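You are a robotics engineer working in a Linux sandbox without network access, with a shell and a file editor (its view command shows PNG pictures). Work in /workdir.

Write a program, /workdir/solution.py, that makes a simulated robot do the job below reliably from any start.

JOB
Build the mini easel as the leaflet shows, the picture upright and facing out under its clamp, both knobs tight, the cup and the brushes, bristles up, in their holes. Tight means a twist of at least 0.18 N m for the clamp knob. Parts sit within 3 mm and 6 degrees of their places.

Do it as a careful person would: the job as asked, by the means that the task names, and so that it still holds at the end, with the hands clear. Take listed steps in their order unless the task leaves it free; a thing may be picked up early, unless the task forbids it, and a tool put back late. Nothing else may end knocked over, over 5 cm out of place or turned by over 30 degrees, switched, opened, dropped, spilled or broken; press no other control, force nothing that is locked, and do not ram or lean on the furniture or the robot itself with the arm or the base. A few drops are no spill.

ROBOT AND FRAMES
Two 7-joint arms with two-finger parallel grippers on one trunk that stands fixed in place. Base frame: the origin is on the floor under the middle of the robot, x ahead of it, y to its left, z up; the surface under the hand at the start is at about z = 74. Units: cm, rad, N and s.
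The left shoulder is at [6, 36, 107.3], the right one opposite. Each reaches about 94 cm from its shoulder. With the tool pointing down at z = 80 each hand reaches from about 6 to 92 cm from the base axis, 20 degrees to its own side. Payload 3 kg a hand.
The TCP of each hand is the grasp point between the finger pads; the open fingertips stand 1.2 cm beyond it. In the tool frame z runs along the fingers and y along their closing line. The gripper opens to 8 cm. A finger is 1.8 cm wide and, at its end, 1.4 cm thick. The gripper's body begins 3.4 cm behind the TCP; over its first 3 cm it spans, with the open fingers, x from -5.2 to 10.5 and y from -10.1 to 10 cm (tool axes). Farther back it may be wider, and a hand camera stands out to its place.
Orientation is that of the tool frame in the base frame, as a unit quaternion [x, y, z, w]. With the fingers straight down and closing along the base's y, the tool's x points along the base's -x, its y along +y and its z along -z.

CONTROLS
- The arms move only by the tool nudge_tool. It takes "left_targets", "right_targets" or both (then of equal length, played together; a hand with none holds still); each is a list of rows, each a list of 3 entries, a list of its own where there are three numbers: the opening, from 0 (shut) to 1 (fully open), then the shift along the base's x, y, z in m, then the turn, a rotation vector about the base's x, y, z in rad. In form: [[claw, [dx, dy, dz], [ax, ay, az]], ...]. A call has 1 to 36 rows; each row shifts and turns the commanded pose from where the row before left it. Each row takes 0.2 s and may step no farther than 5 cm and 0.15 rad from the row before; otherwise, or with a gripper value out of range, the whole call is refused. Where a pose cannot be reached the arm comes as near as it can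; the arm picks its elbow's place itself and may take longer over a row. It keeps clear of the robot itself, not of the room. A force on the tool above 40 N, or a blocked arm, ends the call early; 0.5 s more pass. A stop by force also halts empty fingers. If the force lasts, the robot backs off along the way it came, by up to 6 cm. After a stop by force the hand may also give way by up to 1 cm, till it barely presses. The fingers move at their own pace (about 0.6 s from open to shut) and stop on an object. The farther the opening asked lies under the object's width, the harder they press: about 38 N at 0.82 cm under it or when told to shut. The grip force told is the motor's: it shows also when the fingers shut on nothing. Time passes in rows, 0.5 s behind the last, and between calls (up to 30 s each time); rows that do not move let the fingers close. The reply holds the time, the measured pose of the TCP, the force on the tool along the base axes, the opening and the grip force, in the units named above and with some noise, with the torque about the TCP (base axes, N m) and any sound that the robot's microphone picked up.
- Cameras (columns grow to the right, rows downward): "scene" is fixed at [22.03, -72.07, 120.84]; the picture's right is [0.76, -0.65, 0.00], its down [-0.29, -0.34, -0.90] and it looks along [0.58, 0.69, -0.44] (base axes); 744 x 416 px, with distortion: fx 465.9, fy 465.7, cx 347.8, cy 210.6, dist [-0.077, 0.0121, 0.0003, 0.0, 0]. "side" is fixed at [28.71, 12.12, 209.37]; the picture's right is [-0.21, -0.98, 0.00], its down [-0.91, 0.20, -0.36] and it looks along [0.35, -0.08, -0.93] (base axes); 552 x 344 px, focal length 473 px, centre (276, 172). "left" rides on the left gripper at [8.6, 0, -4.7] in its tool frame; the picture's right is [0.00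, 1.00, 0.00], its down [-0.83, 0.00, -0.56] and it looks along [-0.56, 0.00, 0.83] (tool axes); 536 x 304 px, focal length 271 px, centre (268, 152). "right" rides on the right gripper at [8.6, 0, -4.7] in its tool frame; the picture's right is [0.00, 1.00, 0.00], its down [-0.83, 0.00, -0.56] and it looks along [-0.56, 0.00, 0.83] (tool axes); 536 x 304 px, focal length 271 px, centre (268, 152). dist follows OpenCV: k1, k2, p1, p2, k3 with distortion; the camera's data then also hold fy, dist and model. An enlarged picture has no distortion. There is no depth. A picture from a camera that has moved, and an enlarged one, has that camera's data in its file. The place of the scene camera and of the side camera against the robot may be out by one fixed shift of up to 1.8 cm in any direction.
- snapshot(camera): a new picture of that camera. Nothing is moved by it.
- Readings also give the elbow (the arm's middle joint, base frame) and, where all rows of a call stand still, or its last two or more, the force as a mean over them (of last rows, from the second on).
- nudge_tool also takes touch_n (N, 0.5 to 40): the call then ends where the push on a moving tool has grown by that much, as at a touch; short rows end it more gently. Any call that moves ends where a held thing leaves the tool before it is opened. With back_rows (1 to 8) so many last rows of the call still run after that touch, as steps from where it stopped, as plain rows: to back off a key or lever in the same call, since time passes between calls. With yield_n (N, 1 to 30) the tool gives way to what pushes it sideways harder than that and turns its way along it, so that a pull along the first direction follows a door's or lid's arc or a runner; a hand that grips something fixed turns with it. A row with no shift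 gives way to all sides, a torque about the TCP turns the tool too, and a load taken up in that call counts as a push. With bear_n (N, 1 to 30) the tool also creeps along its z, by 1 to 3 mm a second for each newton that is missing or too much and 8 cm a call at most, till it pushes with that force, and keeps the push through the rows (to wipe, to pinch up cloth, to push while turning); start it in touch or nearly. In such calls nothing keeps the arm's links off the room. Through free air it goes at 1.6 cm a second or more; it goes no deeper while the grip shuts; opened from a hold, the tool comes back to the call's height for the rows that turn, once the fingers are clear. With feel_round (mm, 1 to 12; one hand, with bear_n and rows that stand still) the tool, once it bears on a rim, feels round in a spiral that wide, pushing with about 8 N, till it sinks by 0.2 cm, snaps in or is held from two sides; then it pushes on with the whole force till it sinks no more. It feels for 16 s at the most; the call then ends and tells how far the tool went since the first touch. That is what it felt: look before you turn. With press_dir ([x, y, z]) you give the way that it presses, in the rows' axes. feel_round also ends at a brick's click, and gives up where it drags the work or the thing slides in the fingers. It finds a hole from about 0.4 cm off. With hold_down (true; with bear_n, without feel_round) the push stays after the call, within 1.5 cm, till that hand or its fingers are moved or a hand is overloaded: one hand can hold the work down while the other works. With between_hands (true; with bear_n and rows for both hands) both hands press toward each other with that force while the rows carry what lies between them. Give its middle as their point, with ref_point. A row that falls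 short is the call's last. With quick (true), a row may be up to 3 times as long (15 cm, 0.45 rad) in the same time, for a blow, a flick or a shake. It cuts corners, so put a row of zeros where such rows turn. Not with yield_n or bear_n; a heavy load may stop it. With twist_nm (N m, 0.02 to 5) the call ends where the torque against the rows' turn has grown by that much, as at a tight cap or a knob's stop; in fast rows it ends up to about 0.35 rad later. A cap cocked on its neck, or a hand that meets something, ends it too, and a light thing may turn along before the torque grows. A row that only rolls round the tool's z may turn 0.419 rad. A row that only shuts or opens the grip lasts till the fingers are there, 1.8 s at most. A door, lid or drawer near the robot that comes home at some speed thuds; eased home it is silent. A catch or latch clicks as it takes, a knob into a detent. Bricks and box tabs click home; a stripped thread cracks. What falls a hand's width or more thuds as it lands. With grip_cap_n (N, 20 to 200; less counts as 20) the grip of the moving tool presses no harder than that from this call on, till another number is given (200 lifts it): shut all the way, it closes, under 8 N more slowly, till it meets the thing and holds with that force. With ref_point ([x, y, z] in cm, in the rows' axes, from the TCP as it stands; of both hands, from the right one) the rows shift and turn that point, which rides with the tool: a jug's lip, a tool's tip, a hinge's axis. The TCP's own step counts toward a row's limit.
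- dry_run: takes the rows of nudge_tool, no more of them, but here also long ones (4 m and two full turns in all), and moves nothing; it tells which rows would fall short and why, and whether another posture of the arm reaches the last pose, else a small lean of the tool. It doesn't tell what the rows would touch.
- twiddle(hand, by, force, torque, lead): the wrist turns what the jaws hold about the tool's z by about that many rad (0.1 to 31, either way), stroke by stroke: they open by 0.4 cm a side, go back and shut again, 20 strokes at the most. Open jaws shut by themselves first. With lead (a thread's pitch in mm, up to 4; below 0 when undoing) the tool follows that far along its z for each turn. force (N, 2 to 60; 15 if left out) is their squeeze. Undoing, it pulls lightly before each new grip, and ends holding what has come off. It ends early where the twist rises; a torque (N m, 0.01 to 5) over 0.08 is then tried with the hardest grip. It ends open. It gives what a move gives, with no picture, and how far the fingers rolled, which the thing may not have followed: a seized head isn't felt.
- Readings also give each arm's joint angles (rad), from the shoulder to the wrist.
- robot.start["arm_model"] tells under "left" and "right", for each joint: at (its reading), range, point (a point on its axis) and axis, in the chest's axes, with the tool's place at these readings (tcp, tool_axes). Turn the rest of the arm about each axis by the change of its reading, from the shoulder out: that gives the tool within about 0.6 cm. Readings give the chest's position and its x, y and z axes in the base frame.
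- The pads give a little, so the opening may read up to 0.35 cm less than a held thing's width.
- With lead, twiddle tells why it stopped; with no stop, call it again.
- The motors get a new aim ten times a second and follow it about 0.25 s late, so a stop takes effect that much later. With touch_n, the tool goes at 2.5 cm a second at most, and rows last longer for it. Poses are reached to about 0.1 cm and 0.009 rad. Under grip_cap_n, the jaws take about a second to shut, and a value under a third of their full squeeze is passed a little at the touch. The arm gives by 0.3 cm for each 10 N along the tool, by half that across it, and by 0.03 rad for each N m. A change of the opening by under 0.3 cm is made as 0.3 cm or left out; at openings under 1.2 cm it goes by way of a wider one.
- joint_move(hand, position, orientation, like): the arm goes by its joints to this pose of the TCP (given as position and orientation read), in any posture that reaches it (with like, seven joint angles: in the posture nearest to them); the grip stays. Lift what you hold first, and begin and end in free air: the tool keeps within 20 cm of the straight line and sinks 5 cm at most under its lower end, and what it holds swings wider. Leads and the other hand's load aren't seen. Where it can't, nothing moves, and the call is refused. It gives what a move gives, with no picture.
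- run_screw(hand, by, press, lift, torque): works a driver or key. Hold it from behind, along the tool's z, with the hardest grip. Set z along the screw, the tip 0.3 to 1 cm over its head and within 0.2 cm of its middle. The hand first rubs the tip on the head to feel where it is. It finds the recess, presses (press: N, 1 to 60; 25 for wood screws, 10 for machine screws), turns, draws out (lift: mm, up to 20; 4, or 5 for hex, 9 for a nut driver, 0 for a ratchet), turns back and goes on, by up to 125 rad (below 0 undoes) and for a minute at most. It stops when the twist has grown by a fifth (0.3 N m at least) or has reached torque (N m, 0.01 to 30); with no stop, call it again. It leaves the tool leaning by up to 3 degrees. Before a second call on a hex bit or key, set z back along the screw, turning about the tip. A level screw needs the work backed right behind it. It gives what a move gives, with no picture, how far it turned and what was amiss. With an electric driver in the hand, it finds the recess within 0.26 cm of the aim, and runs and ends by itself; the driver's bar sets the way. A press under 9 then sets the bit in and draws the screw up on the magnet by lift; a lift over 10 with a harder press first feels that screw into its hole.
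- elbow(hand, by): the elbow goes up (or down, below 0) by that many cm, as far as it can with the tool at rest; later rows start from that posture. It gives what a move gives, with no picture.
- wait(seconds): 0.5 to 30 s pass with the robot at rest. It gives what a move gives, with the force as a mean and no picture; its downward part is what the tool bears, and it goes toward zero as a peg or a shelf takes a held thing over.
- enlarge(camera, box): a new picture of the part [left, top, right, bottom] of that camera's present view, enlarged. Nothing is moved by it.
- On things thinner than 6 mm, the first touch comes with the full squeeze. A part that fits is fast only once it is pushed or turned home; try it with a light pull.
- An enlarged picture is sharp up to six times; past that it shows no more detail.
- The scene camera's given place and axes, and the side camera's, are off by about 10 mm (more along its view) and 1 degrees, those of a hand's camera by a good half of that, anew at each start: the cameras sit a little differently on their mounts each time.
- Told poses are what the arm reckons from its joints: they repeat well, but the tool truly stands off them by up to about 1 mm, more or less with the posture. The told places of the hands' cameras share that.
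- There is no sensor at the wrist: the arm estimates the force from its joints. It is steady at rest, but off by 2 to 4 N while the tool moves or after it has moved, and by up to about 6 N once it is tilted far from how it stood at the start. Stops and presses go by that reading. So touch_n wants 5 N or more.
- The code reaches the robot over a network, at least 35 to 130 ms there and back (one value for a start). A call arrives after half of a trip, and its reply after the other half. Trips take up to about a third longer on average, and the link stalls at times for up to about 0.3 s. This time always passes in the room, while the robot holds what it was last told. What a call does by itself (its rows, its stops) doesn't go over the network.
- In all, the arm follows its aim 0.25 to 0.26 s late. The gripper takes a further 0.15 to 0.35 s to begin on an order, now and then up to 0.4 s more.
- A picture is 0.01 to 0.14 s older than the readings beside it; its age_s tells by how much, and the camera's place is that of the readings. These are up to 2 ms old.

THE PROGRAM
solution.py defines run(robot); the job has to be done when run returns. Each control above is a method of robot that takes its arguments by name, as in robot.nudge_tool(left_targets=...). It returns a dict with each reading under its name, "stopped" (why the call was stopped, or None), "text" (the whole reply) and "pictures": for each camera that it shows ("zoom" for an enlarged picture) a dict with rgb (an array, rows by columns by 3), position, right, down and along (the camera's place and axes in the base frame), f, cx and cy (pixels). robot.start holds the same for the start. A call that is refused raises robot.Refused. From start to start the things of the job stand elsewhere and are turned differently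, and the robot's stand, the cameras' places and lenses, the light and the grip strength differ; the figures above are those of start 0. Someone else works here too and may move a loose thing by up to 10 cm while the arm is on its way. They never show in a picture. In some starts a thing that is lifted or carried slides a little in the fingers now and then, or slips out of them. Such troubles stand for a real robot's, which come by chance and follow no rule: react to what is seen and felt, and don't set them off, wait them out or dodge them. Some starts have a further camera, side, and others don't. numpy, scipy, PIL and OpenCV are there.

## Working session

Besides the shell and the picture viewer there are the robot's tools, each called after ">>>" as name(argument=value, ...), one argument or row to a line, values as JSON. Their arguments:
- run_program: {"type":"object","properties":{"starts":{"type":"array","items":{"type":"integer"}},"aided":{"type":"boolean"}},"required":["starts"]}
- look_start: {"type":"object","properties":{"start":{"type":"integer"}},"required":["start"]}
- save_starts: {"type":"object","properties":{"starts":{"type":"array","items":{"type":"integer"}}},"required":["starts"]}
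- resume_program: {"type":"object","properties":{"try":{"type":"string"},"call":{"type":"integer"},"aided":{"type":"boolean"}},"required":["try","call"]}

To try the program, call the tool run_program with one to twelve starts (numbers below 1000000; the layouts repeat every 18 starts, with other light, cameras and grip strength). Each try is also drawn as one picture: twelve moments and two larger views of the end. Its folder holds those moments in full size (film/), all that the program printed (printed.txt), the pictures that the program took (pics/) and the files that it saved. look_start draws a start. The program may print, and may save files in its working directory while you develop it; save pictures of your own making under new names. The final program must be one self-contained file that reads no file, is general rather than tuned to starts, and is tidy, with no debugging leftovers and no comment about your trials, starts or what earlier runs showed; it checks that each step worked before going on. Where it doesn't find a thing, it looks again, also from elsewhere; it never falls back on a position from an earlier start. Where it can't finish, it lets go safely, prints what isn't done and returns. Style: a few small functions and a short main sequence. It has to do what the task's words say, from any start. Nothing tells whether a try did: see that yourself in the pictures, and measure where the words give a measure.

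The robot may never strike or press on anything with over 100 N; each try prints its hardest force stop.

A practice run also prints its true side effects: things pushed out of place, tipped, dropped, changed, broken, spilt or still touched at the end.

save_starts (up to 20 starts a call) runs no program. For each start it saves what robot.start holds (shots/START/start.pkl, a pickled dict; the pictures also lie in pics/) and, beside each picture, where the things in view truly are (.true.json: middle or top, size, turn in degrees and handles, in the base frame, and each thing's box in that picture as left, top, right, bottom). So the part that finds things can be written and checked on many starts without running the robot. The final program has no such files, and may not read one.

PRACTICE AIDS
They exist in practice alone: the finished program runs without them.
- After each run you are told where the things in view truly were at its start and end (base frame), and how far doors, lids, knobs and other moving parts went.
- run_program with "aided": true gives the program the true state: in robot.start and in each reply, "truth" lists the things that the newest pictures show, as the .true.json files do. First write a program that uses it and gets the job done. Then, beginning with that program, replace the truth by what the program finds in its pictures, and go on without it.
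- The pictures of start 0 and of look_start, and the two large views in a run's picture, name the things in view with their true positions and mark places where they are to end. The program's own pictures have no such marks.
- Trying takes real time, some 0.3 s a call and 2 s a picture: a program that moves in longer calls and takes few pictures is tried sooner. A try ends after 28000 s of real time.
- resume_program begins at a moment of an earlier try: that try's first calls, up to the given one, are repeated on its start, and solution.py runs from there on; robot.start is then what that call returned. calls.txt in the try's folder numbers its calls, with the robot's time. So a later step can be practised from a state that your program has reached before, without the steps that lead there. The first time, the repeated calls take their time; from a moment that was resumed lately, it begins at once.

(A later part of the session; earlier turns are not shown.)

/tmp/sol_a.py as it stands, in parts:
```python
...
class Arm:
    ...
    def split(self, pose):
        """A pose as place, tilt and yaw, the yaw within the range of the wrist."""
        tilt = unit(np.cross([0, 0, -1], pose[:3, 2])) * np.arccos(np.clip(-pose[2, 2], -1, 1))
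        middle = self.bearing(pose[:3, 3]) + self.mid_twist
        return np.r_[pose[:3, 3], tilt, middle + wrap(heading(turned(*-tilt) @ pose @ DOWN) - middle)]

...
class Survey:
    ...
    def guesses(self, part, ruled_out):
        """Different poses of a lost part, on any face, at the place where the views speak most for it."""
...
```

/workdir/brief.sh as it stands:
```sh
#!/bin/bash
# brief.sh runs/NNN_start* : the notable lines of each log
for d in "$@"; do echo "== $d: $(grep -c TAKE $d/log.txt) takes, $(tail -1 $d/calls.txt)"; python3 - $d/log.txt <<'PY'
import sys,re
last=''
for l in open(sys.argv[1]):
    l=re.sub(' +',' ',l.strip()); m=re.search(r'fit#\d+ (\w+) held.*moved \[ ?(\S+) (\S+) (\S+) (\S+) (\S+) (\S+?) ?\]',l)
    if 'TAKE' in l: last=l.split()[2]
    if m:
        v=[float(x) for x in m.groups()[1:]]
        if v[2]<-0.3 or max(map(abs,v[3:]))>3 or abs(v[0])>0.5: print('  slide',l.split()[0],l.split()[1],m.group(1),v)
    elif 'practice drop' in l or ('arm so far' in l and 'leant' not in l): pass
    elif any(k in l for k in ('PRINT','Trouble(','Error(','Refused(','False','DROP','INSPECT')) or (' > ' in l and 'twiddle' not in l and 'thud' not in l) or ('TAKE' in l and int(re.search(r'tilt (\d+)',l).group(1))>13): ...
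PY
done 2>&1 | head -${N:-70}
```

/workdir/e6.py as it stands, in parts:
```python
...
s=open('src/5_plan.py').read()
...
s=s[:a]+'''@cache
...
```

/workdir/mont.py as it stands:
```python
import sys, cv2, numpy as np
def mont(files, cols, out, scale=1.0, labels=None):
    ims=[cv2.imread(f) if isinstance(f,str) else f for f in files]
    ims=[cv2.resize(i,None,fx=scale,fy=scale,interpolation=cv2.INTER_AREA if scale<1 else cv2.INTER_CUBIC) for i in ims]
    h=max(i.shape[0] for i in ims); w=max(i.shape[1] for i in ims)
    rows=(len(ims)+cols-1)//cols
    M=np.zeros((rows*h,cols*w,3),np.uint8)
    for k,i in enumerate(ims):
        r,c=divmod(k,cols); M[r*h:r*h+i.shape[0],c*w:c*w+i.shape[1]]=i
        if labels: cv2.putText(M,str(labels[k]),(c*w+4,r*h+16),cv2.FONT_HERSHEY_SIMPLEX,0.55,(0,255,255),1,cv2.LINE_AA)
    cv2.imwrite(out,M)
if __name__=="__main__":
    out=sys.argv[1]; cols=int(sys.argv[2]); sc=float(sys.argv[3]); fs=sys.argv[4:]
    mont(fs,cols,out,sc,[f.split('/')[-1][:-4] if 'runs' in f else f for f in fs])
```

```bash
cd /workdir; awk -F'[][]' '$2>=1611 && $2<=1770' runs/049_start69/log.txt | cut -c1-190 | grep -v "bring  \[" | head -40; N=100 ./brief.sh runs/049_start7[0-3] | cut -c1-180 | grep -v "slide\|TAKE"
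```

```text
[1611] TAKE brush right merit 1.00 from [44.1   5.99] tilt 57 to [52.21  7.61 75.43] tilt 0 tool z [ 0.08  0.84 -0.54] [ 0.  0. -1.]
[1616]   fit#105 brush  0.92/45 0.77/32 0.43/12 0.45/13 0.41/7 0.46/7 0.92/45 0.42/12 0.75/28 0.48/15 0.81/42 0.38/8 0.62/20 0.62/22 0.84/49 0.47/15 moved [-0.08 -0.02  1.91  0.19 -0.41  0. 
[1625]   width 0.98 F [-0.7  0.2  2.3]
[1629]   fit#106 brush held 0.88/71 0.43/18 0.45/22 0.40/14 0.36/9 0.42/14 moved [ 0.18 -0.04 -0.09 -0.07 -0.49  0.  ] at [ 43.96   4.48 108.96]
[1633]   fit#107 base  0.90/202 moved [-0.04 -0.03  0.07  0.    0.    0.09] at [58.11 -0.37 74.09]
[1636]   fit#108 base  0.88/197 moved [ 0.    0.   -0.01  0.    0.    0.04] at [58.11 -0.38 74.08]
[1638]   bring TOUCH [-0.04 -0.01  0.88 -0.22  0.28 89.68] F [ 0.8 -1.4  0.1]
[1642]   bring TOUCH [-0.06 -0.01  0.9  -0.04  0.28 89.68] F [ 0.6 -0.6 -0.6]
[1646]   bring TOUCH [ 0.01 -0.08  0.89 -0.04  0.28 89.68] F [-0.9 -2.1 -0.2]
[1650]   bring TOUCH [ 0.03  0.05  0.86  0.06  0.19 90.14] F [ 0.2 -0.1  0.2]
[1654]   bring TOUCH [ 0.01  0.05  0.85  0.06  0.19 90.14] F [ 0.2 -0.3  0. ]
[1658]   bring TOUCH [-0.01  0.06  0.84  0.06  0.19 90.14] F [-0.4 -0.5  0.1]
[1662]   bring TOUCH [-0.09 -0.02  0.83  0.06  0.19 90.14] F [-0.4 -1.   0.2]
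[1670]   fit#109 brush held 0.80/63 0.78/64 0.70/56 0.77/68 0.70/60 0.64/54 moved [-0.03 -0.03 -1.78 -0.08  0.02 -0.  ] at [52.14 11.59 79.35]
[1673]   fit#110 base  0.86/192 moved [-0.    0.   -0.03  0.    0.   -0.07] at [58.11 -0.38 74.05]
[1676]   fit#111 base  0.87/196 moved [ 0. -0.  0.  0. -0.  0.] at [58.11 -0.38 74.05]
[1682]   bring TOUCH [-0.03  0.02  2.44  0.06  0.05 89.75] F [ 0.9 -0.4 -0.6]
[1690]   bring TOUCH [ 0.04  0.06  2.42  0.06  0.05 89.75] F [-0.5  0.4  0. ]
[1698]   bring TOUCH [-0.04  0.01  2.38  0.06  0.05 89.75] F [ 0.5 -0.9 -0.1]
[1706]   bring TOUCH [-0.02  0.03  2.39  0.06  0.05 89.75] F [ 0.8 -0.6  0.2]
[1714]   bring TOUCH [-0.05  0.06  2.36  0.06  0.05 89.75] F [ 0.6 -0.3 -0.4]
[1722]   bring TOUCH [ 0.01  0.03  2.34  0.06  0.05 89.75] F [ 0.1 -1.4  0.8]
[1730]   bring TOUCH [ 0.    0.06  2.3  -0.03  0.14 89.75] F [-0.6 -0.8  0.5]
[1738]   fit#112 brush held 0.58/37 0.71/57 0.62/46 0.58/43 0.52/34 0.48/29 moved [-0.34 -0.01 -0.6   0.01  0.57  0.  ] at [51.85 11.62 78.84]
[1741]   fit#113 base  0.85/191 moved [-0.03 -0.   -0.01  0.    0.   -0.04] at [58.11 -0.35 74.04]
[1744]   fit#114 base  0.86/192 moved [ 0.   -0.   -0.    0.    0.    0.04] at [58.11 -0.35 74.04]
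[1750]   bring TOUCH [-0.03 -0.02  1.74  0.16 -0.39 89.86] F [-0.1 -1.3 -0.7]
[1758]   bring TOUCH [ 0.05  0.07  1.7   0.16 -0.39 89.86] F [ 0.9 -1.6  0.1]
[1766]   bring TOUCH [ 0.    0.06  1.69  0.16 -0.39 89.86] F [ 0.6 -0.7  0.8]
[1768]   bring TOUCH [-0.12  0.34  1.11  0.7  -0.57 89.75] F [ 1.8 -0.6 18.5]
[1770] PRINT Trying again: the right hand did not arrive: out of reach.
[1770] SAVED c1770
[1770]   clear [(None, 2.21), (None, 2.1)] [52.2   7.64 94.84]
== runs/049_start70: 8 takes, 713 1100.3 s snapshot
  [117] DROP base at [63.3 5.7 87.8] tilt 0
  [208] INSPECT 1 guesses 6 views [63.19 5.51 76.85] -> base at [63.3 5.5 76.9] tilt 0 [([63.3, 5.4, 76.7], 0)] fits 0.47/476 0.47/175
  [360] DROP spacer at [ 50.5 29.2 100.5] tilt 0
  [451] INSPECT 1 guesses 6 views [50.54 29.26 75.1 ] -> spacer at [50.5 29.3 75.1] tilt 0 [([50.5, 29.3, 75.1], 0)] fits 0.74/517 0.48/223
  [537] DROP ledge at [ 61.8 20.3 106.1] tilt 6
  [628] INSPECT 1 guesses 6 views [60.78 3.99 82.42] -> ledge none [([59.9, 14.2, 78.7], 55)] fits 0.35/59 0.29/-10
  [652] INSPECT 30 guesses 6 views [60.24 14.29 79.08] -> ledge at [59.9 14.2 78.7] tilt 55 [([59.9, 14.2, 78.7], 55)] fits 0.57/422 0.41/179
  [652] HANDOVER False
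  [652] PRINT Trying again: no hand can bring the ledge to its place.
  [713] HANDOVER False
  [713] PRINT Trying again: no hand can bring the ledge to its place.
  [713] run:1654 persist:1644 _fail_fast:1785 RuntimeError('Trying again: no hand can bring the ledge to its place.')
== runs/049_start71: 26 takes, 3300 6009.3 s enlarge
  [149] PRINT Trying again: the clamp did not come down on the table.
  [241] INSPECT 1 guesses 6 views [51.7 -8.14 76.4 ] -> cup at [51.7 -7.9 76.4] tilt 0 [([51.6, -7.9, 76.4], 0)] fits 0.87/455 0.17/-114
  [259] > nudge_tool {} ['right hand out of reach, approached as far as the arm can: row 14 (row 14: joint 4 at its end (1 is at the shoulder); short by 0.7 cm and 0.035 rad)']
  [259] PRINT Trying again: the right hand did not arrive: out of reach.
  [266] > nudge_tool {} ['right hand out of reach, approached as far as the arm can: row 2 (row 2: joint 4 at its end (1 is at the shoulder); short by 0.5 cm and 0.0 rad)']
  [354] INSPECT 1 guesses 6 views [51.7 -7.85 76.4 ] -> cup at [51.6 -7.9 76.4] tilt 0 [([51.6, -7.9, 76.4], 0)] fits 0.92/495 0.20/-91
  [368] DROP base at [65.1 8.4 82.7] tilt 3
  [456] INSPECT 1 guesses 6 views [64.22 8.43 76.85] -> base at [64.2 8.4 76.9] tilt 0 [([64.2, 8.4, 76.7], 0)] fits 0.62/379 0.61/386
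  [480] INSPECT 1 guesses 6 views [51.64 -7.9 76.4 ] -> cup at [51.6 -7.9 76.4] tilt 0 [([51.6, -7.9, 76.4], 0)] fits 0.91/487 0.19/-104
  [567] DROP post at [ 61.5 18.6 116.3] tilt 6
  [658] INSPECT 30 guesses 6 views [69.21 3.45 75.07] -> post at [70. 2.1 74.8] tilt 90 [([70.1, 1.9, 74.8], 90)] fits 0.81/646 0.61/390
  [682] INSPECT 1 guesses 6 views [51.64 -7.9 76.4 ] -> cup at [51.6 -7.9 76.4] tilt 0 [([51.6, -7.9, 76.4], 0)] fits 0.86/453 0.17/-112
  [745] DROP post at [59.7 14. 98.6] tilt 10
  [903] INSPECT 30 guesses 6 views [73.61 16.38 84.95] -> post at [73.8 16.3 85.4] tilt 0 [([73.8, 16.2, 85.3], 0)] fits 0.83/781 0.73/483
  [928] INSPECT 1 guesses 6 views [51.65 -7.88 76.4 ] -> cup at [51.7 -7.9 76.4] tilt 0 [([51.6, -7.9, 76.4], 0)] fits 0.91/457 0.16/-116
  [1009] DROP spacer at [ 38.2 13.4 101.2] tilt 1
  [1097] INSPECT 11 guesses 6 views [41.48 11.99 75.47] -> spacer at [41.4 11.8 75.1] tilt 0 [([41.4, 11.8, 75.1], 0)] fits 0.75/549 0.49/220
  [1122] INSPECT 1 guesses 6 views [51.68 -7.87 76.4 ] -> cup at [51.7 -7.9 76.4] tilt 0 [([51.6, -7.9, 76.4], 0)] fits 0.90/454 0.18/-105
  [1173] DROP ledge at [ 52.4 30.2 106. ] tilt 5
  [1264] INSPECT 30 guesses 6 views [50.67 38.88 74.97] -> ledge at [50.7 38.8 74.7] tilt 172 [([50.7, 38.7, 74.6], 171)] fits 0.56/386 0.50/283
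  [1289] INSPECT 1 guesses 6 views [51.67 -7.88 76.4 ] -> cup at [51.7 -7.9 76.4] tilt 0 [([51.6, -7.9, 76.4], 0)] fits 0.89/451 0.18/-101
  [1322] PRINT Trying again: the right hand did not arrive: out of reach.
  [1329] > nudge_tool {} ['right hand out of reach, approached as far as the arm can: row 2 (row 2: joint 1 at its end (1 is at the shoulder); short by 0.7 cm and 0.0 rad)']
  [1331] > nudge_tool {} ['right hand out of reach, approached as far as the arm can: row 2 (row 2: joint 1 at its end (1 is at the shoulder); short by 1.1 cm and 0.0 rad)']
  [1333] > nudge_tool {} ['right hand out of reach, approached as far as the arm can: row 14 (row 14: joint 1 at its end (1 is at the shoulder); short by 1.2 cm and 0.017 rad)']
  [1335] > nudge_tool {} ['right hand out of reach, approached as far as the arm can: row 4 (row 4: joint 1 at its end (1 is at the shoulder); short by 0.4 cm and 0.035 rad)']
  [1337] > nudge_tool {} ['right hand out of reach, approached as far as the arm can: row 1 (row 1: joint 1 at its end (1 is at the shoulder); short by 0.3 cm and 0.0 rad)']
  [1339] > nudge_tool {} ['right hand out of reach, approached as far as the arm can: row 3 (row 3: joint 1 at its end (1 is at the shoulder); short by 0.3 cm and 0.017 rad)']
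  [1341] > nudge_tool {} ['right hand out of reach, approached as far as the arm can: row 2 (row 2: joint 1 at its end (1 is at the shoulder); short by 0.8 cm and 0.017 rad)']
  [1343] > nudge_tool {} ['right hand out of reach, approached as far as the arm can: row 2 (row 2: joint 1 at its end (1 is at the shoulder); short by 1.2 cm and 0.017 rad)']
  [1345] > nudge_tool {} ['right hand out of reach, approached as far as the arm can: row 1 (row 1: joint 1 at its end (1 is at the shoulder); short by 0.4 cm and 0.0 rad)']
  [1347] > nudge_tool {} ['right hand out of reach, approached as far as the arm can: row 1 (row 1: joint 1 at its end (1 is at the shoulder); short by 0.4 cm and 0.0 rad)']
  [1349] > nudge_tool {} ['right hand out of reach, approached as far as the arm can: row 2 (row 2: joint 1 at its end (1 is at the shoulder); short by 1.0 cm and 0.017 rad)']
  [1351] > nudge_tool {} ['right hand out of reach, approached as far as the arm can: row 1 (row 1: joint 1 at its end (1 is at the shoulder); short by 0.3 cm and 0.017 rad)']
  [1353] > nudge_tool {} ['right hand out of reach, approached as far as the arm can: row 1 (row 1: joint 1 at its end (1 is at the shoulder); short by 0.3 cm and 0.0 rad)']
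  [1355] > nudge_tool {} ['right hand out of reach, approached as far as the arm can: row 1 (row 1: joint 1 at its end (1 is at the shoulder); short by 0.3 cm and 0.0 rad)']
  [1357] > nudge_tool {} ['right hand out of reach, approached as far as the arm can: row 4 (row 4: joint 1 at its end (1 is at the shoulder); short by 0.4 cm and 0.035 rad)']
  [1359] > nudge_tool {} ['right hand out of reach, approached as far as the arm can: row 5 (row 5: joint 1 at its end (1 is at the shoulder); short by 0.7 cm and 0.07 rad)']
  [1361] > nudge_tool {} ['right hand out of reach, approached as far as the arm can: row 2 (row 2: joint 1 at its end (1 is at the shoulder); short by 0.5 cm and 0.035 rad)']
  [1363] > nudge_tool {} ['right hand out of reach, approached as far as the arm can: row 3 (row 3: joint 1 at its end (1 is at the shoulder); short by 2.0 cm and 0.017 rad)']
  [1365] > nudge_tool {} ['right hand out of reach, approached as far as the arm can: row 2 (row 2: joint 1 at its end (1 is at the shoulder); short by 0.6 cm and 0.035 rad)']
  [1453] INSPECT 1 guesses 6 views [51.65 -7.86 76.4 ] -> cup at [51.7 -7.9 76.4] tilt 0 [([51.6, -7.9, 76.4], 0)] fits 0.91/494 0.20/-79
  [1677] PRINT Trying again: the ledge does not go in.
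  [1771] INSPECT 1 guesses 6 views [51.66 -7.89 76.4 ] -> cup at [51.7 -7.9 76.4] tilt 0 [([51.6, -7.9, 76.4], 0)] fits 0.88/464 0.18/-104
  [1858] DROP clamp at [ 55. -6.9 105.5] tilt 7
  [1946] INSPECT 30 guesses 6 views [55.17 -6.26 76.73] -> clamp at [55.3 -6.2 76.7] tilt 167 [([55.2, -6.2, 76.8], 167)] fits 0.56/555 0.52/478
  [1973] INSPECT 23 guesses 6 views [ 41.11 -15.28 74.86] -> rail at [ 41.1 -15.2 74.6] tilt 0 [([41.1, -15.2, 74.6], 0)] fits 0.58/310 0.55/293
  [2000] INSPECT 30 guesses 6 views [58.15 12.23 90.27] -> cup none [([11.8, -13.4, 7.0], 0)] fits 0.36/20 0.31/5
  [2024] INSPECT 30 guesses 6 views [56.53 13.66 87.2 ] -> cup none [([11.8, -13.4, 7.0], 0)] fits 0.49/75 0.34/21
  [2051] INSPECT 30 guesses 6 views [ 75.26 -23.46 81.36] -> cup none [([11.8, -13.4, 7.0], 0)] fits 0.79/42 0.56/21
  [2125] INSPECT 30 guesses 6 views [58.21 12.12 89.81] -> cup none [([11.8, -13.4, 7.0], 0)] fits 0.41/44 0.33/14
  [2149] INSPECT 30 guesses 6 views [57.88 12.66 90.28] -> cup none [([11.8, -13.4, 7.0], 0)] fits 0.42/45 0.24/-32
  [2176] INSPECT 30 guesses 6 views [58.13 12.29 90.12] -> cup none [([11.8, -13.4, 7.0], 0)] fits 0.45/48 0.34/15
  [2251] INSPECT 30 guesses 6 views [58.22 12.54 90. ] -> cup none [([11.8, -13.4, 7.0], 0)] fits 0.25/-16 0.24/-18
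  [2275] INSPECT 30 guesses 6 views [56.24 13.23 87.81] -> cup none [([11.8, -13.4, 7.0], 0)] fits 0.44/39 0.21/-39
  [2302] INSPECT 30 guesses 6 views [57.52 14.01 88.11] -> cup none [([11.8, -13.4, 7.0], 0)] fits 0.43/58 0.31/6
  [2369] DROP rail at [ 44.1 -11.6 100.6] tilt 2
  [2457] INSPECT 26 guesses 6 views [ 45.95 -18.37 75.03] -> rail at [ 46. -18.5 74.6] tilt 0 [([45.9, -18.5, 74.6], 180)] fits 0.55/291 0.53/271
  [2481] INSPECT 30 guesses 6 views [57.98 12.33 90.95] -> cup none [([11.8, -13.4, 7.0], 0)] fits 0.51/18 0.24/-11
  [2505] INSPECT 30 guesses 6 views [58.42 12.83 88.51] -> cup none [([11.8, -13.4, 7.0], 0)] fits 0.74/24 0.38/15
  [2529] INSPECT 30 guesses 6 views [ 75.04 -25.21 82.43] -> cup none [([11.8, -13.4, 7.0], 0)] fits 0.37/16 0.24/-20
  [2601] INSPECT 30 guesses 6 views [58.56 12.93 88.95] -> cup none [([11.8, -13.4, 7.0], 0)] fits 0.51/29 0.35/14
  [2625] INSPECT 30 guesses 6 views [57.99 11.7 91.15] -> cup none [([11.8, -13.4, 7.0], 0)] fits 0.47/4 0.30/0
  [2652] INSPECT 30 guesses 6 views [58.47 12.68 88.64] -> cup none [([11.8, -13.4, 7.0], 0)] fits 0.60/70 0.32/5
  [2725] INSPECT 30 guesses 6 views [58.37 12.6 89.35] -> cup none [([11.8, -13.4, 7.0], 0)] fits 0.34/3 0.24/-10
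  [2749] INSPECT 30 guesses 6 views [58.75 12.83 87.84] -> cup none [([11.8, -13.4, 7.0], 0)] fits 0.57/22 0.27/-7
  [2776] INSPECT 30 guesses 6 views [57.97 11.42 91.12] -> cup none [([11.8, -13.4, 7.0], 0)] fits 0.35/5 0.35/3
  [2907] PRINT Trying again: the cup cannot be found.
  [2992] INSPECT 30 guesses 6 views [57.91 11.67 90.99] -> cup none [([11.8, -13.4, 7.0], 0)] fits 0.54/30 0.51/32
  [3019] INSPECT 30 guesses 6 views [57.99 12.49 90.06] -> cup none [([11.8, -13.4, 7.0], 0)] fits 0.30/-0 0.23/-9
  [3046] INSPECT 30 guesses 6 views [56.09 13.27 87.96] -> cup none [([11.8, -13.4, 7.0], 0)] fits 0.33/2 0.21/-32
  [3120] INSPECT 30 guesses 6 views [58.25 12.15 89.79] -> cup none [([11.8, -13.4, 7.0], 0)] fits 0.49/3 0.30/-1
  [3147] INSPECT 30 guesses 6 views [58.06 11.94 89.79] -> cup none [([11.8, -13.4, 7.0], 0)] fits 0.59/64 0.16/-45
  [3174] INSPECT 30 guesses 6 views [59.07 11.96 88.53] -> cup none [([11.8, -13.4, 7.0], 0)] fits 0.35/15 0.22/-50
  [3249] INSPECT 30 guesses 6 views [58.53 12.73 89.08] -> cup none [([11.8, -13.4, 7.0], 0)] fits 0.45/16 0.39/5
  [3273] INSPECT 30 guesses 6 views [58.33 12.22 89.66] -> cup none [([11.8, -13.4, 7.0], 0)] fits 0.44/32 0.20/-59
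  [3300] INSPECT 30 guesses 6 views [58.31 12.62 87.98] -> cup none [([11.8, -13.4, 7.0], 0)] fits 0.56/63 0.28/-5
```

```bash
cd /workdir
cat > b2.sh <<'EOF'
#!/bin/bash
# b2.sh dirs : terse problem lines only
for d in "$@"; do N=999 ./brief.sh $d | grep -v "slide\|TAKE\|> nudge_tool {} \['\|INSPECT 1 guesses.*cup at\|_fail_fast" | sed -E 's/ guesses [0-9] views \[[^]]*\]//; s/PRINT Trying again/TRY/; s/stopped in row.*held thing left.*/slip/; s/ fits.*//' | awk '{k=$0; sub(/^ *\[[0-9]+\]/,"",k); gsub(/INSPECT [0-9]+/,"",k); if(!(k in s) || /DROP/){s[k]=1; print}}' | cut -c1-150 | tail -${T:-8}; done
EOF
chmod +x b2.sh; for s in 72 73 75 76 77 78; do echo "== $s"; T=6 ./b2.sh runs/049_start$s; done
```

```text
== 72
== runs/049_start72: 10 takes, 652 1037.1 s snapshot
  [199] TRY: the base is not where it was expected.
  [287] INSPECT 1 -> base at [77.3 3.1 76.9] tilt 0 [([77.3, 3.2, 76.7], 0)]
  [473] DROP spacer at [ 60.4 27.3 106.2] tilt 3
  [564] INSPECT 30 -> spacer at [57. 2.6 76.4] tilt 0 [([57.0, 2.6, 76.5], 0)]
  [591] TRY: no hand can bring the spacer to its place.
== 73
  [725] DROP spacer at [ 61.1 -31.9 101. ] tilt 5
  [816] INSPECT 1 -> spacer at [ 65.5 -28.4 75.5] tilt 90 [([65.5, -28.6, 75.5], 90)]
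  [938] INSPECT 1 -> spacer at [ 62.1 -48. 75.1] tilt 0 [([62.0, -48.1, 75.1], 180)]
  [1120] TRY: the fingers met something at the rail.
  [1208] INSPECT 19 -> rail at [ 46.8 -24. 74.5] tilt 6 [([46.8, -24.1, 74.6], 0)]
  [1232] TRY: no hand can bring the rail to its place.
== 75
  [730] INSPECT 9 -> spacer at [43.9 15.1 75.1] tilt 0 [([43.9, 15.1, 75.1], 0)]
  [816] DROP ledge at [44.3 34.6 84.3] tilt 0
  [904] INSPECT 1 -> ledge at [44.5 34.8 74.9] tilt 0 [([44.5, 34.7, 74.9], 0)]
  [993] DROP clamp at [ 59.1 -26.8 105.6] tilt 3
  [1081] INSPECT 30 -> clamp none [([17.8, -32.5, 0.8], 180)]
  [1375] TRY: the clamp cannot be found.
== 76
  [471] INSPECT 20 -> knob at [43.9 23.6 75. ] tilt 0 [([43.9, 23.5, 74.9], 0)]
  [564] DROP post at [ 63.8 2.4 102.4] tilt 10
  [647] INSPECT 28 -> post at [79.1 2.1 74.8] tilt 90 [([79.1, 2.1, 74.8], 90)]
  [756] DROP spacer at [ 58.4 20.3 101.3] tilt 3
  [847] INSPECT 8 -> spacer at [61.3 14.2 75.1] tilt 0 [([61.3, 14.2, 75.1], 0)]
  [871] TRY: no hand can bring the spacer to its place.
== 77
== runs/049_start77: 6 takes, 724 1273.5 s wait
  [115] TRY: the spacer is not where it was expected.
  [203] INSPECT 1 -> spacer at [50.3 17.4 75.1] tilt 0 [([50.3, 17.5, 75.1], 0)]
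  [563] INSPECT 1 -> spacer at [50.3 17.5 75.1] tilt 0 [([50.3, 17.5, 75.1], 0)]
  [680] INSPECT 1 -> spacer at [50.2 17.5 75.1] tilt 0 [([50.3, 17.5, 75.1], 0)]
  [712] PRINT Stopped: the spacer is not where it was expected. Not in place: post, post, spacer, spacer, ledge, canvas, clamp, rail, knob, knob, cup,
== 78
  [823] INSPECT 1 -> spacer at [45.5 11.7 75.1] tilt 0 [([45.6, 11.6, 75.1], 0)]
  [985] DROP rail at [ 42.6 -15.8 84.9] tilt 0
  [1076] INSPECT 1 -> rail at [ 42.7 -15.8 74.6] tilt 0 [([42.7, -15.9, 74.6], 0)]
  [1123] DROP knob at [ 55.6 24.9 101. ] tilt 6
  [1211] INSPECT 30 -> knob none [([59.1, 34.2, 74.9], 0), ([72.2, 21.8, 74.9], 180)]
  [1418] TRY: the knob cannot be found.
```

```bash
cd /workdir; grep "TAKE\|fit#\|mount" runs/049_start77/log.txt | cut -c1-200 | head -8; ls runs/049_start77/fit*; awk -F'[][]' '$2>=1105 && $2<=1125' runs/049_start73/log.txt | cut -c1-200; awk -F'[][]' '$2>=125 && $2<=150' runs/049_start71/log.txt | cut -c1-200;  python3 mont.py view/a.png 2 0.8 runs/049_start77/fit001_spacer.jpg runs/049_start77/fit002_spacer.jpg $(ls runs/049_start73/fit*rail.jpg | head -1) runs/049_start70/z0652_trouble.jpg
```

```text
[80]   mount right [-0.42 -0.42  0.88  0.29  0.02 -0.34]
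[107]   mount left [-0.56 -0.07  0.17  0.61  0.09 -0.23]
[107] TAKE spacer right merit 1.00 from [50.24 17.19] tilt 0 to [ 62. -40.  74.] tilt 0 tool z [-0.  0. -1.] [ 0.  0. -1.]
[115]   fit#1 spacer  0.50/36 0.49/35 moved [-0.  0.  0. -0. -0.  0.] at [50.24 17.19 74.  ]
[230] TAKE spacer right merit 1.00 from [50.3  17.39] tilt 0 to [ 66. -36.  74.] tilt 0 tool z [ 0.  0. -1.] [ 0.  0. -1.]
[238]   fit#2 spacer  0.44/26 0.44/26 moved [-0.  0.  0.  0.  0.  0.] at [50.3  17.39 74.  ]
[350] TAKE spacer right merit 1.00 from [50.3  17.37] tilt 0 to [ 66. -36.  74.] tilt 0 tool z [ 0.  0. -1.] [ 0.  0. -1.]
[355]   fit#3 spacer  0.43/24 0.43/24 moved [ 0.  0.  0.  0.  0. -0.] at [50.3  17.37 74.  ]
runs/049_start77/fit001_spacer.jpg
runs/049_start77/fit002_spacer.jpg
runs/049_start77/fit003_spacer.jpg
runs/049_start77/fit004_spacer.jpg
runs/049_start77/fit005_spacer.jpg
runs/049_start77/fit006_spacer.jpg
[1106]   bring TOUCH [ 0.   -0.07  0.44  0.22  0.08 -0.05] F [-0.8  0.9 -0.4]
[1112]   fit#61 clamp  0.95/140 moved [-0.03 -0.09 -0.14 -0.53 -0.04 -0.2 ] at [63.06 -3.9  92.95]
[1112]   SEATED clamp True
[1113]    TRUE clamp [63.2, -4.0, 93.8] yaw -89.0 tilt 11 [92.5, 95.1]
[1113] SAVED s8_1113
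[1113] TAKE rail right merit 0.78 from [ 45.41 -18.62] tilt 0 to [64.35 -3.91 95.98] tilt 10 tool z [ 0.  0. -1.] [-0.17  0.   -0.98]
[1118]   fit#62 rail  0.94/84 moved [-0.06 -0.01  0.   -0.   -0.    0.11] at [ 45.36 -18.58  74.  ]
[1120] PRINT Trying again: the fingers met something at the rail.
[1120] SAVED c1120
[1120]   clear [(None, 6.27), (None, 3.46)] [ 45.28 -18.57  76.44]
[125]   bring TOUCH [ 0.02 -0.08  0.43 -0.01  0.04 -0.25] F [0.4 2.  2.6]
[127] TAKE clamp right merit 0.60 from [ 48.19 -35.39] tilt 0 to [46. 28. 74.] tilt 0 tool z [ 0.06  0.29 -0.96] [ 0.21  0.21 -0.96]
[135]   fit#3 clamp  0.99/93 0.74/59 moved [-0.03  0.06 -0.   -0.   -0.   -0.  ] at [ 48.12 -35.41  74.  ]
[139]   width 5.04 F [ 0.4 -0.1 -0.4]
[143]   fit#4 clamp held 1.00/100 0.09/-47 0.07/-63 0.04/-71 0.01/-78 0.01/-73 moved [-0.01  0.02  0.03  0.03  0.06  0.16] at [ 48.08 -35.36  80.07]
[149]   bring TOUCH [-0.05  0.01  1.22 -0.01 -0.13 -0.27] F [0.3 0.2 0.6]
[149] PRINT Trying again: the clamp did not come down on the table.
[149] SAVED c149
[149]   clear [(None, 6.23), ('clamp', 4.97)] [45.95 27.94 76.63]
```

View /workdir/view/a.png

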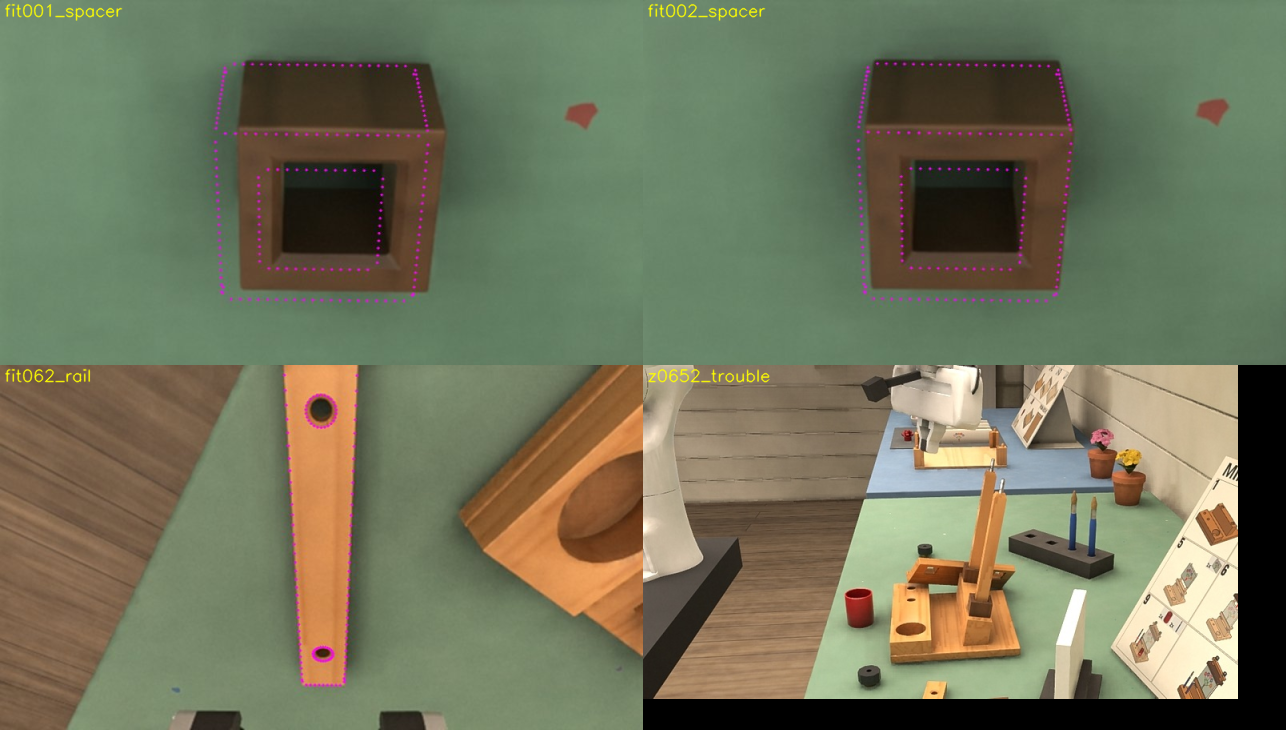

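```bash
cd /workdir; grep -h "calib\|mount" runs/049_start77/log.txt | head -8 | tr '\n' ' '; echo; for d in runs/047_* runs/048_* runs/049_*; do grep "mount right" $d/log.txt | sed 's/.*mount right//' | python3 -c "
import sys,numpy as np
v=np.array([[float(x) for x in l.strip()[1:-1].split()] for l in sys.stdin]); print((v[-1]-v[0])[:3].round(2) if len(v)>1 else '-',end=' ')"; done; echo; grep -h "fit#.* spacer  " runs/047_*/log.txt runs/048_*/log.txt | grep " 74\. *\]" | sed -E 's/.*spacer  (\S+)\/.*/\1/; s/\/.*//' | sort | tr '\n' ' '; echo; awk -F'[][]' '($2>=241 && $2<=259) || ($2>=1289 && $2<=1327)' runs/049_start71/log.txt | cut -c1-230 | grep -v SAVED; grep found runs/049_start71/log.txt | sed -E "s/(\[[0-9]+\]).*\('rack', ([^)]*)\).*/\1 \2/" | tr '\n' ' ' | cut -c1-600
```

```text
[80]   calib share 0.81 [80]   calib share 0.81 [80]   calib share 0.80 [80]   mount right [-0.42 -0.42  0.88  0.29  0.02 -0.34] [107]   calib share 0.95 [107]   calib share 0.95 [107]   calib share 0.95 [107]   mount left [-0.56 -0.07  0.17  0.61  0.09 -0.23] 
[ 0.08 -0.03 -0.03] [-0.15  0.06 -0.11] [-0.09  0.03 -0.08] [ 0.03 -0.07 -0.12] [ 0.07  0.   -0.03] [ 0.08 -0.08 -0.01] [ 0.02  0.   -0.02] [-0.07 -0.01 -0.04] [ 0.1  -0.17  0.05] [-0.04  0.03 -0.05] [-0.14  0.11 -0.13] [-0.01  0.07 -0.07] [ 0.01  0.05 -0.07] [ 0.09  0.04 -0.12] [-0.1   0.06 -0.09] [ 0.04  0.01 -0.13] [-0.04 -0.07  0.03] [-0.1  -0.01 -0.03] [-0.11  0.05 -0.08] [-0.01 -0.12 -0.08] [-0.11 -0.1  -0.05] [ 0.03 -0.02 -0.08] [-0.01  0.02 -0.02] [-0.09  0.05 -0.11] [-0.21  0.03 -0.06] [ 0.03 -0.06  0.13] [-0.16  0.01 -0.1 ] [-0.15  0.01 -0.09] - [-0.02 -0.04 -0.1 ] 
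0.70 0.77 0.78 0.79 0.79 0.79 0.79 0.79 0.80 0.80 0.80 0.80 0.80 0.80 0.80 0.80 0.80 0.80 0.81 0.81 0.81 0.81 0.81 0.81 0.81 0.81 0.81 0.81 0.81 0.81 0.81 0.81 0.81 0.81 0.81 0.81 0.81 0.81 0.82 0.82 0.82 0.82 0.82 0.82 0.82 0.83 0.85 
[241] INSPECT 1 guesses 6 views [51.7  -8.14 76.4 ] -> cup at [51.7 -7.9 76.4] tilt 0 [([51.6, -7.9, 76.4], 0)] fits 0.87/455 0.17/-114
[241] TAKE clamp right merit 0.64 from [ 47.94 -35.33] tilt 0 to [42. 28. 74.] tilt 0 tool z [ 0.06  0.29 -0.96] [ 0.21 -0.21 -0.96]
[249]   fit#5 clamp  0.57/33 0.45/18 0.57/32 0.46/19 moved [ 0.67 -0.36 -0.    0.   -0.    0.08] at [ 48.43 -34.74  74.85]
[253]   width 4.97 F [ 0.6  0.  -1.5]
[257]   fit#6 clamp held 0.41/12 0.60/39 0.42/16 0.35/7 0.06/-36 0.02/-43 0.56/29 0.80/66 0.89/77 0.38/15 0.29/-1 0.30/-1 moved [-0.56 -0.01 -0.9   0.08 -0.49 -0.18] at [ 48.28 -35.32  79.94]
[259]    > nudge_tool {}  ['right hand out of reach, approached as far as the arm can: row 14 (row 14: joint 4 at its end (1 is at the shoulder); short by 0.7 cm and 0.035 rad)']
[259] PRINT Trying again: the right hand did not arrive: out of reach.
[259]   clear [(None, 6.23), ('clamp', 4.97)] [ 31.87 -35.82  83.39]
[1289] INSPECT 1 guesses 6 views [51.67 -7.88 76.4 ] -> cup at [51.7 -7.9 76.4] tilt 0 [([51.6, -7.9, 76.4], 0)] fits 0.89/451 0.18/-101
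[1289]   HANDOVER True
[1289] TAKE ledge left merit 0.49 from [50.82 38.83] tilt 172 to [48.01  0.17 99.23] tilt 90 tool z [-0.11 -0.08 -0.99] [-0.42 -0.91  0.01]
[1294]   fit#39 ledge  0.85/111 moved [ 0.01 -0.02 -0.06  0.32  0.22 -0.12] at [50.8  38.83 75.65]
[1298]   width 5.14 F [-1.8 -0.6 -2.1]
[1301] TAKE ledge right merit 0.66 from [48.01  0.17] tilt 90 to [58.77  8.04 93.27] tilt 10 tool z [ 0.42  0.91 -0.01] [-0.17  0.   -0.98]
[1306]   fit#40 ledge  0.93/104 0.89/102 0.59/51 0.58/57 0.57/57 0.46/37 0.93/104 0.53/38 0.66/48 0.89/78 0.74/78 0.41/20 0.54/35 0.58/41 0.68/57 0.43/20 0.55/31 0.71/51 0.58/58 0.39/18 0.47/30 0.44/23 0.60/41 0.48/24 0.59/32 0.66
[1315]   width 5.14 F [-1.3  3.2 -3.1]
[1319]   fit#41 ledge held 0.89/92 0.73/67 0.41/28 0.38/21 0.32/4 0.32/4 moved [-0.16 -0.    0.02  0.01  0.25  0.01] at [47.98  0.15 99.07]
[1322] PRINT Trying again: the right hand did not arrive: out of reach.
[1322]   clear [(None, 6.26), ('ledge', 5.14)] [ 52.48   7.54 105.51]
[56] 61.4, 33.6, -112 [107] 61.5, 33.9, -112 [217] 61.5, 33.9, -112 [327] 61.5, 33.9, -112 [432] 61.5, 33.9, -112 [631] 61.3, 34.0, -112 [876] 63.0, 31.2, 62 [1073] 63.0, 31.2, 62 [1237] 63.0, 31.2, 62 [1426] 63.0, 31.2, 62 [1746] 63.0, 31.2, 62 [1922] 63.0, 31.2, 62 [2101] 63.2, 31.1, 62 [2224] 63.2, 31.1, 62 [2433] 63.0, 31.2, 62 [2577] 63.2, 31.1, 62 [2698] 63.2, 31.1, 62 [2907] PRINT Trying again: the cup cannot be found. [2968] 63.0, 31.3, 62 [3096] 63.2, 31.1, 62 [3222] 63.2, 31.1, 62 [3300] PRINT Trying again: the cup cannot be found. [3300] run:1654 persist:1644 _fail_fast:1785 Runtime
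```

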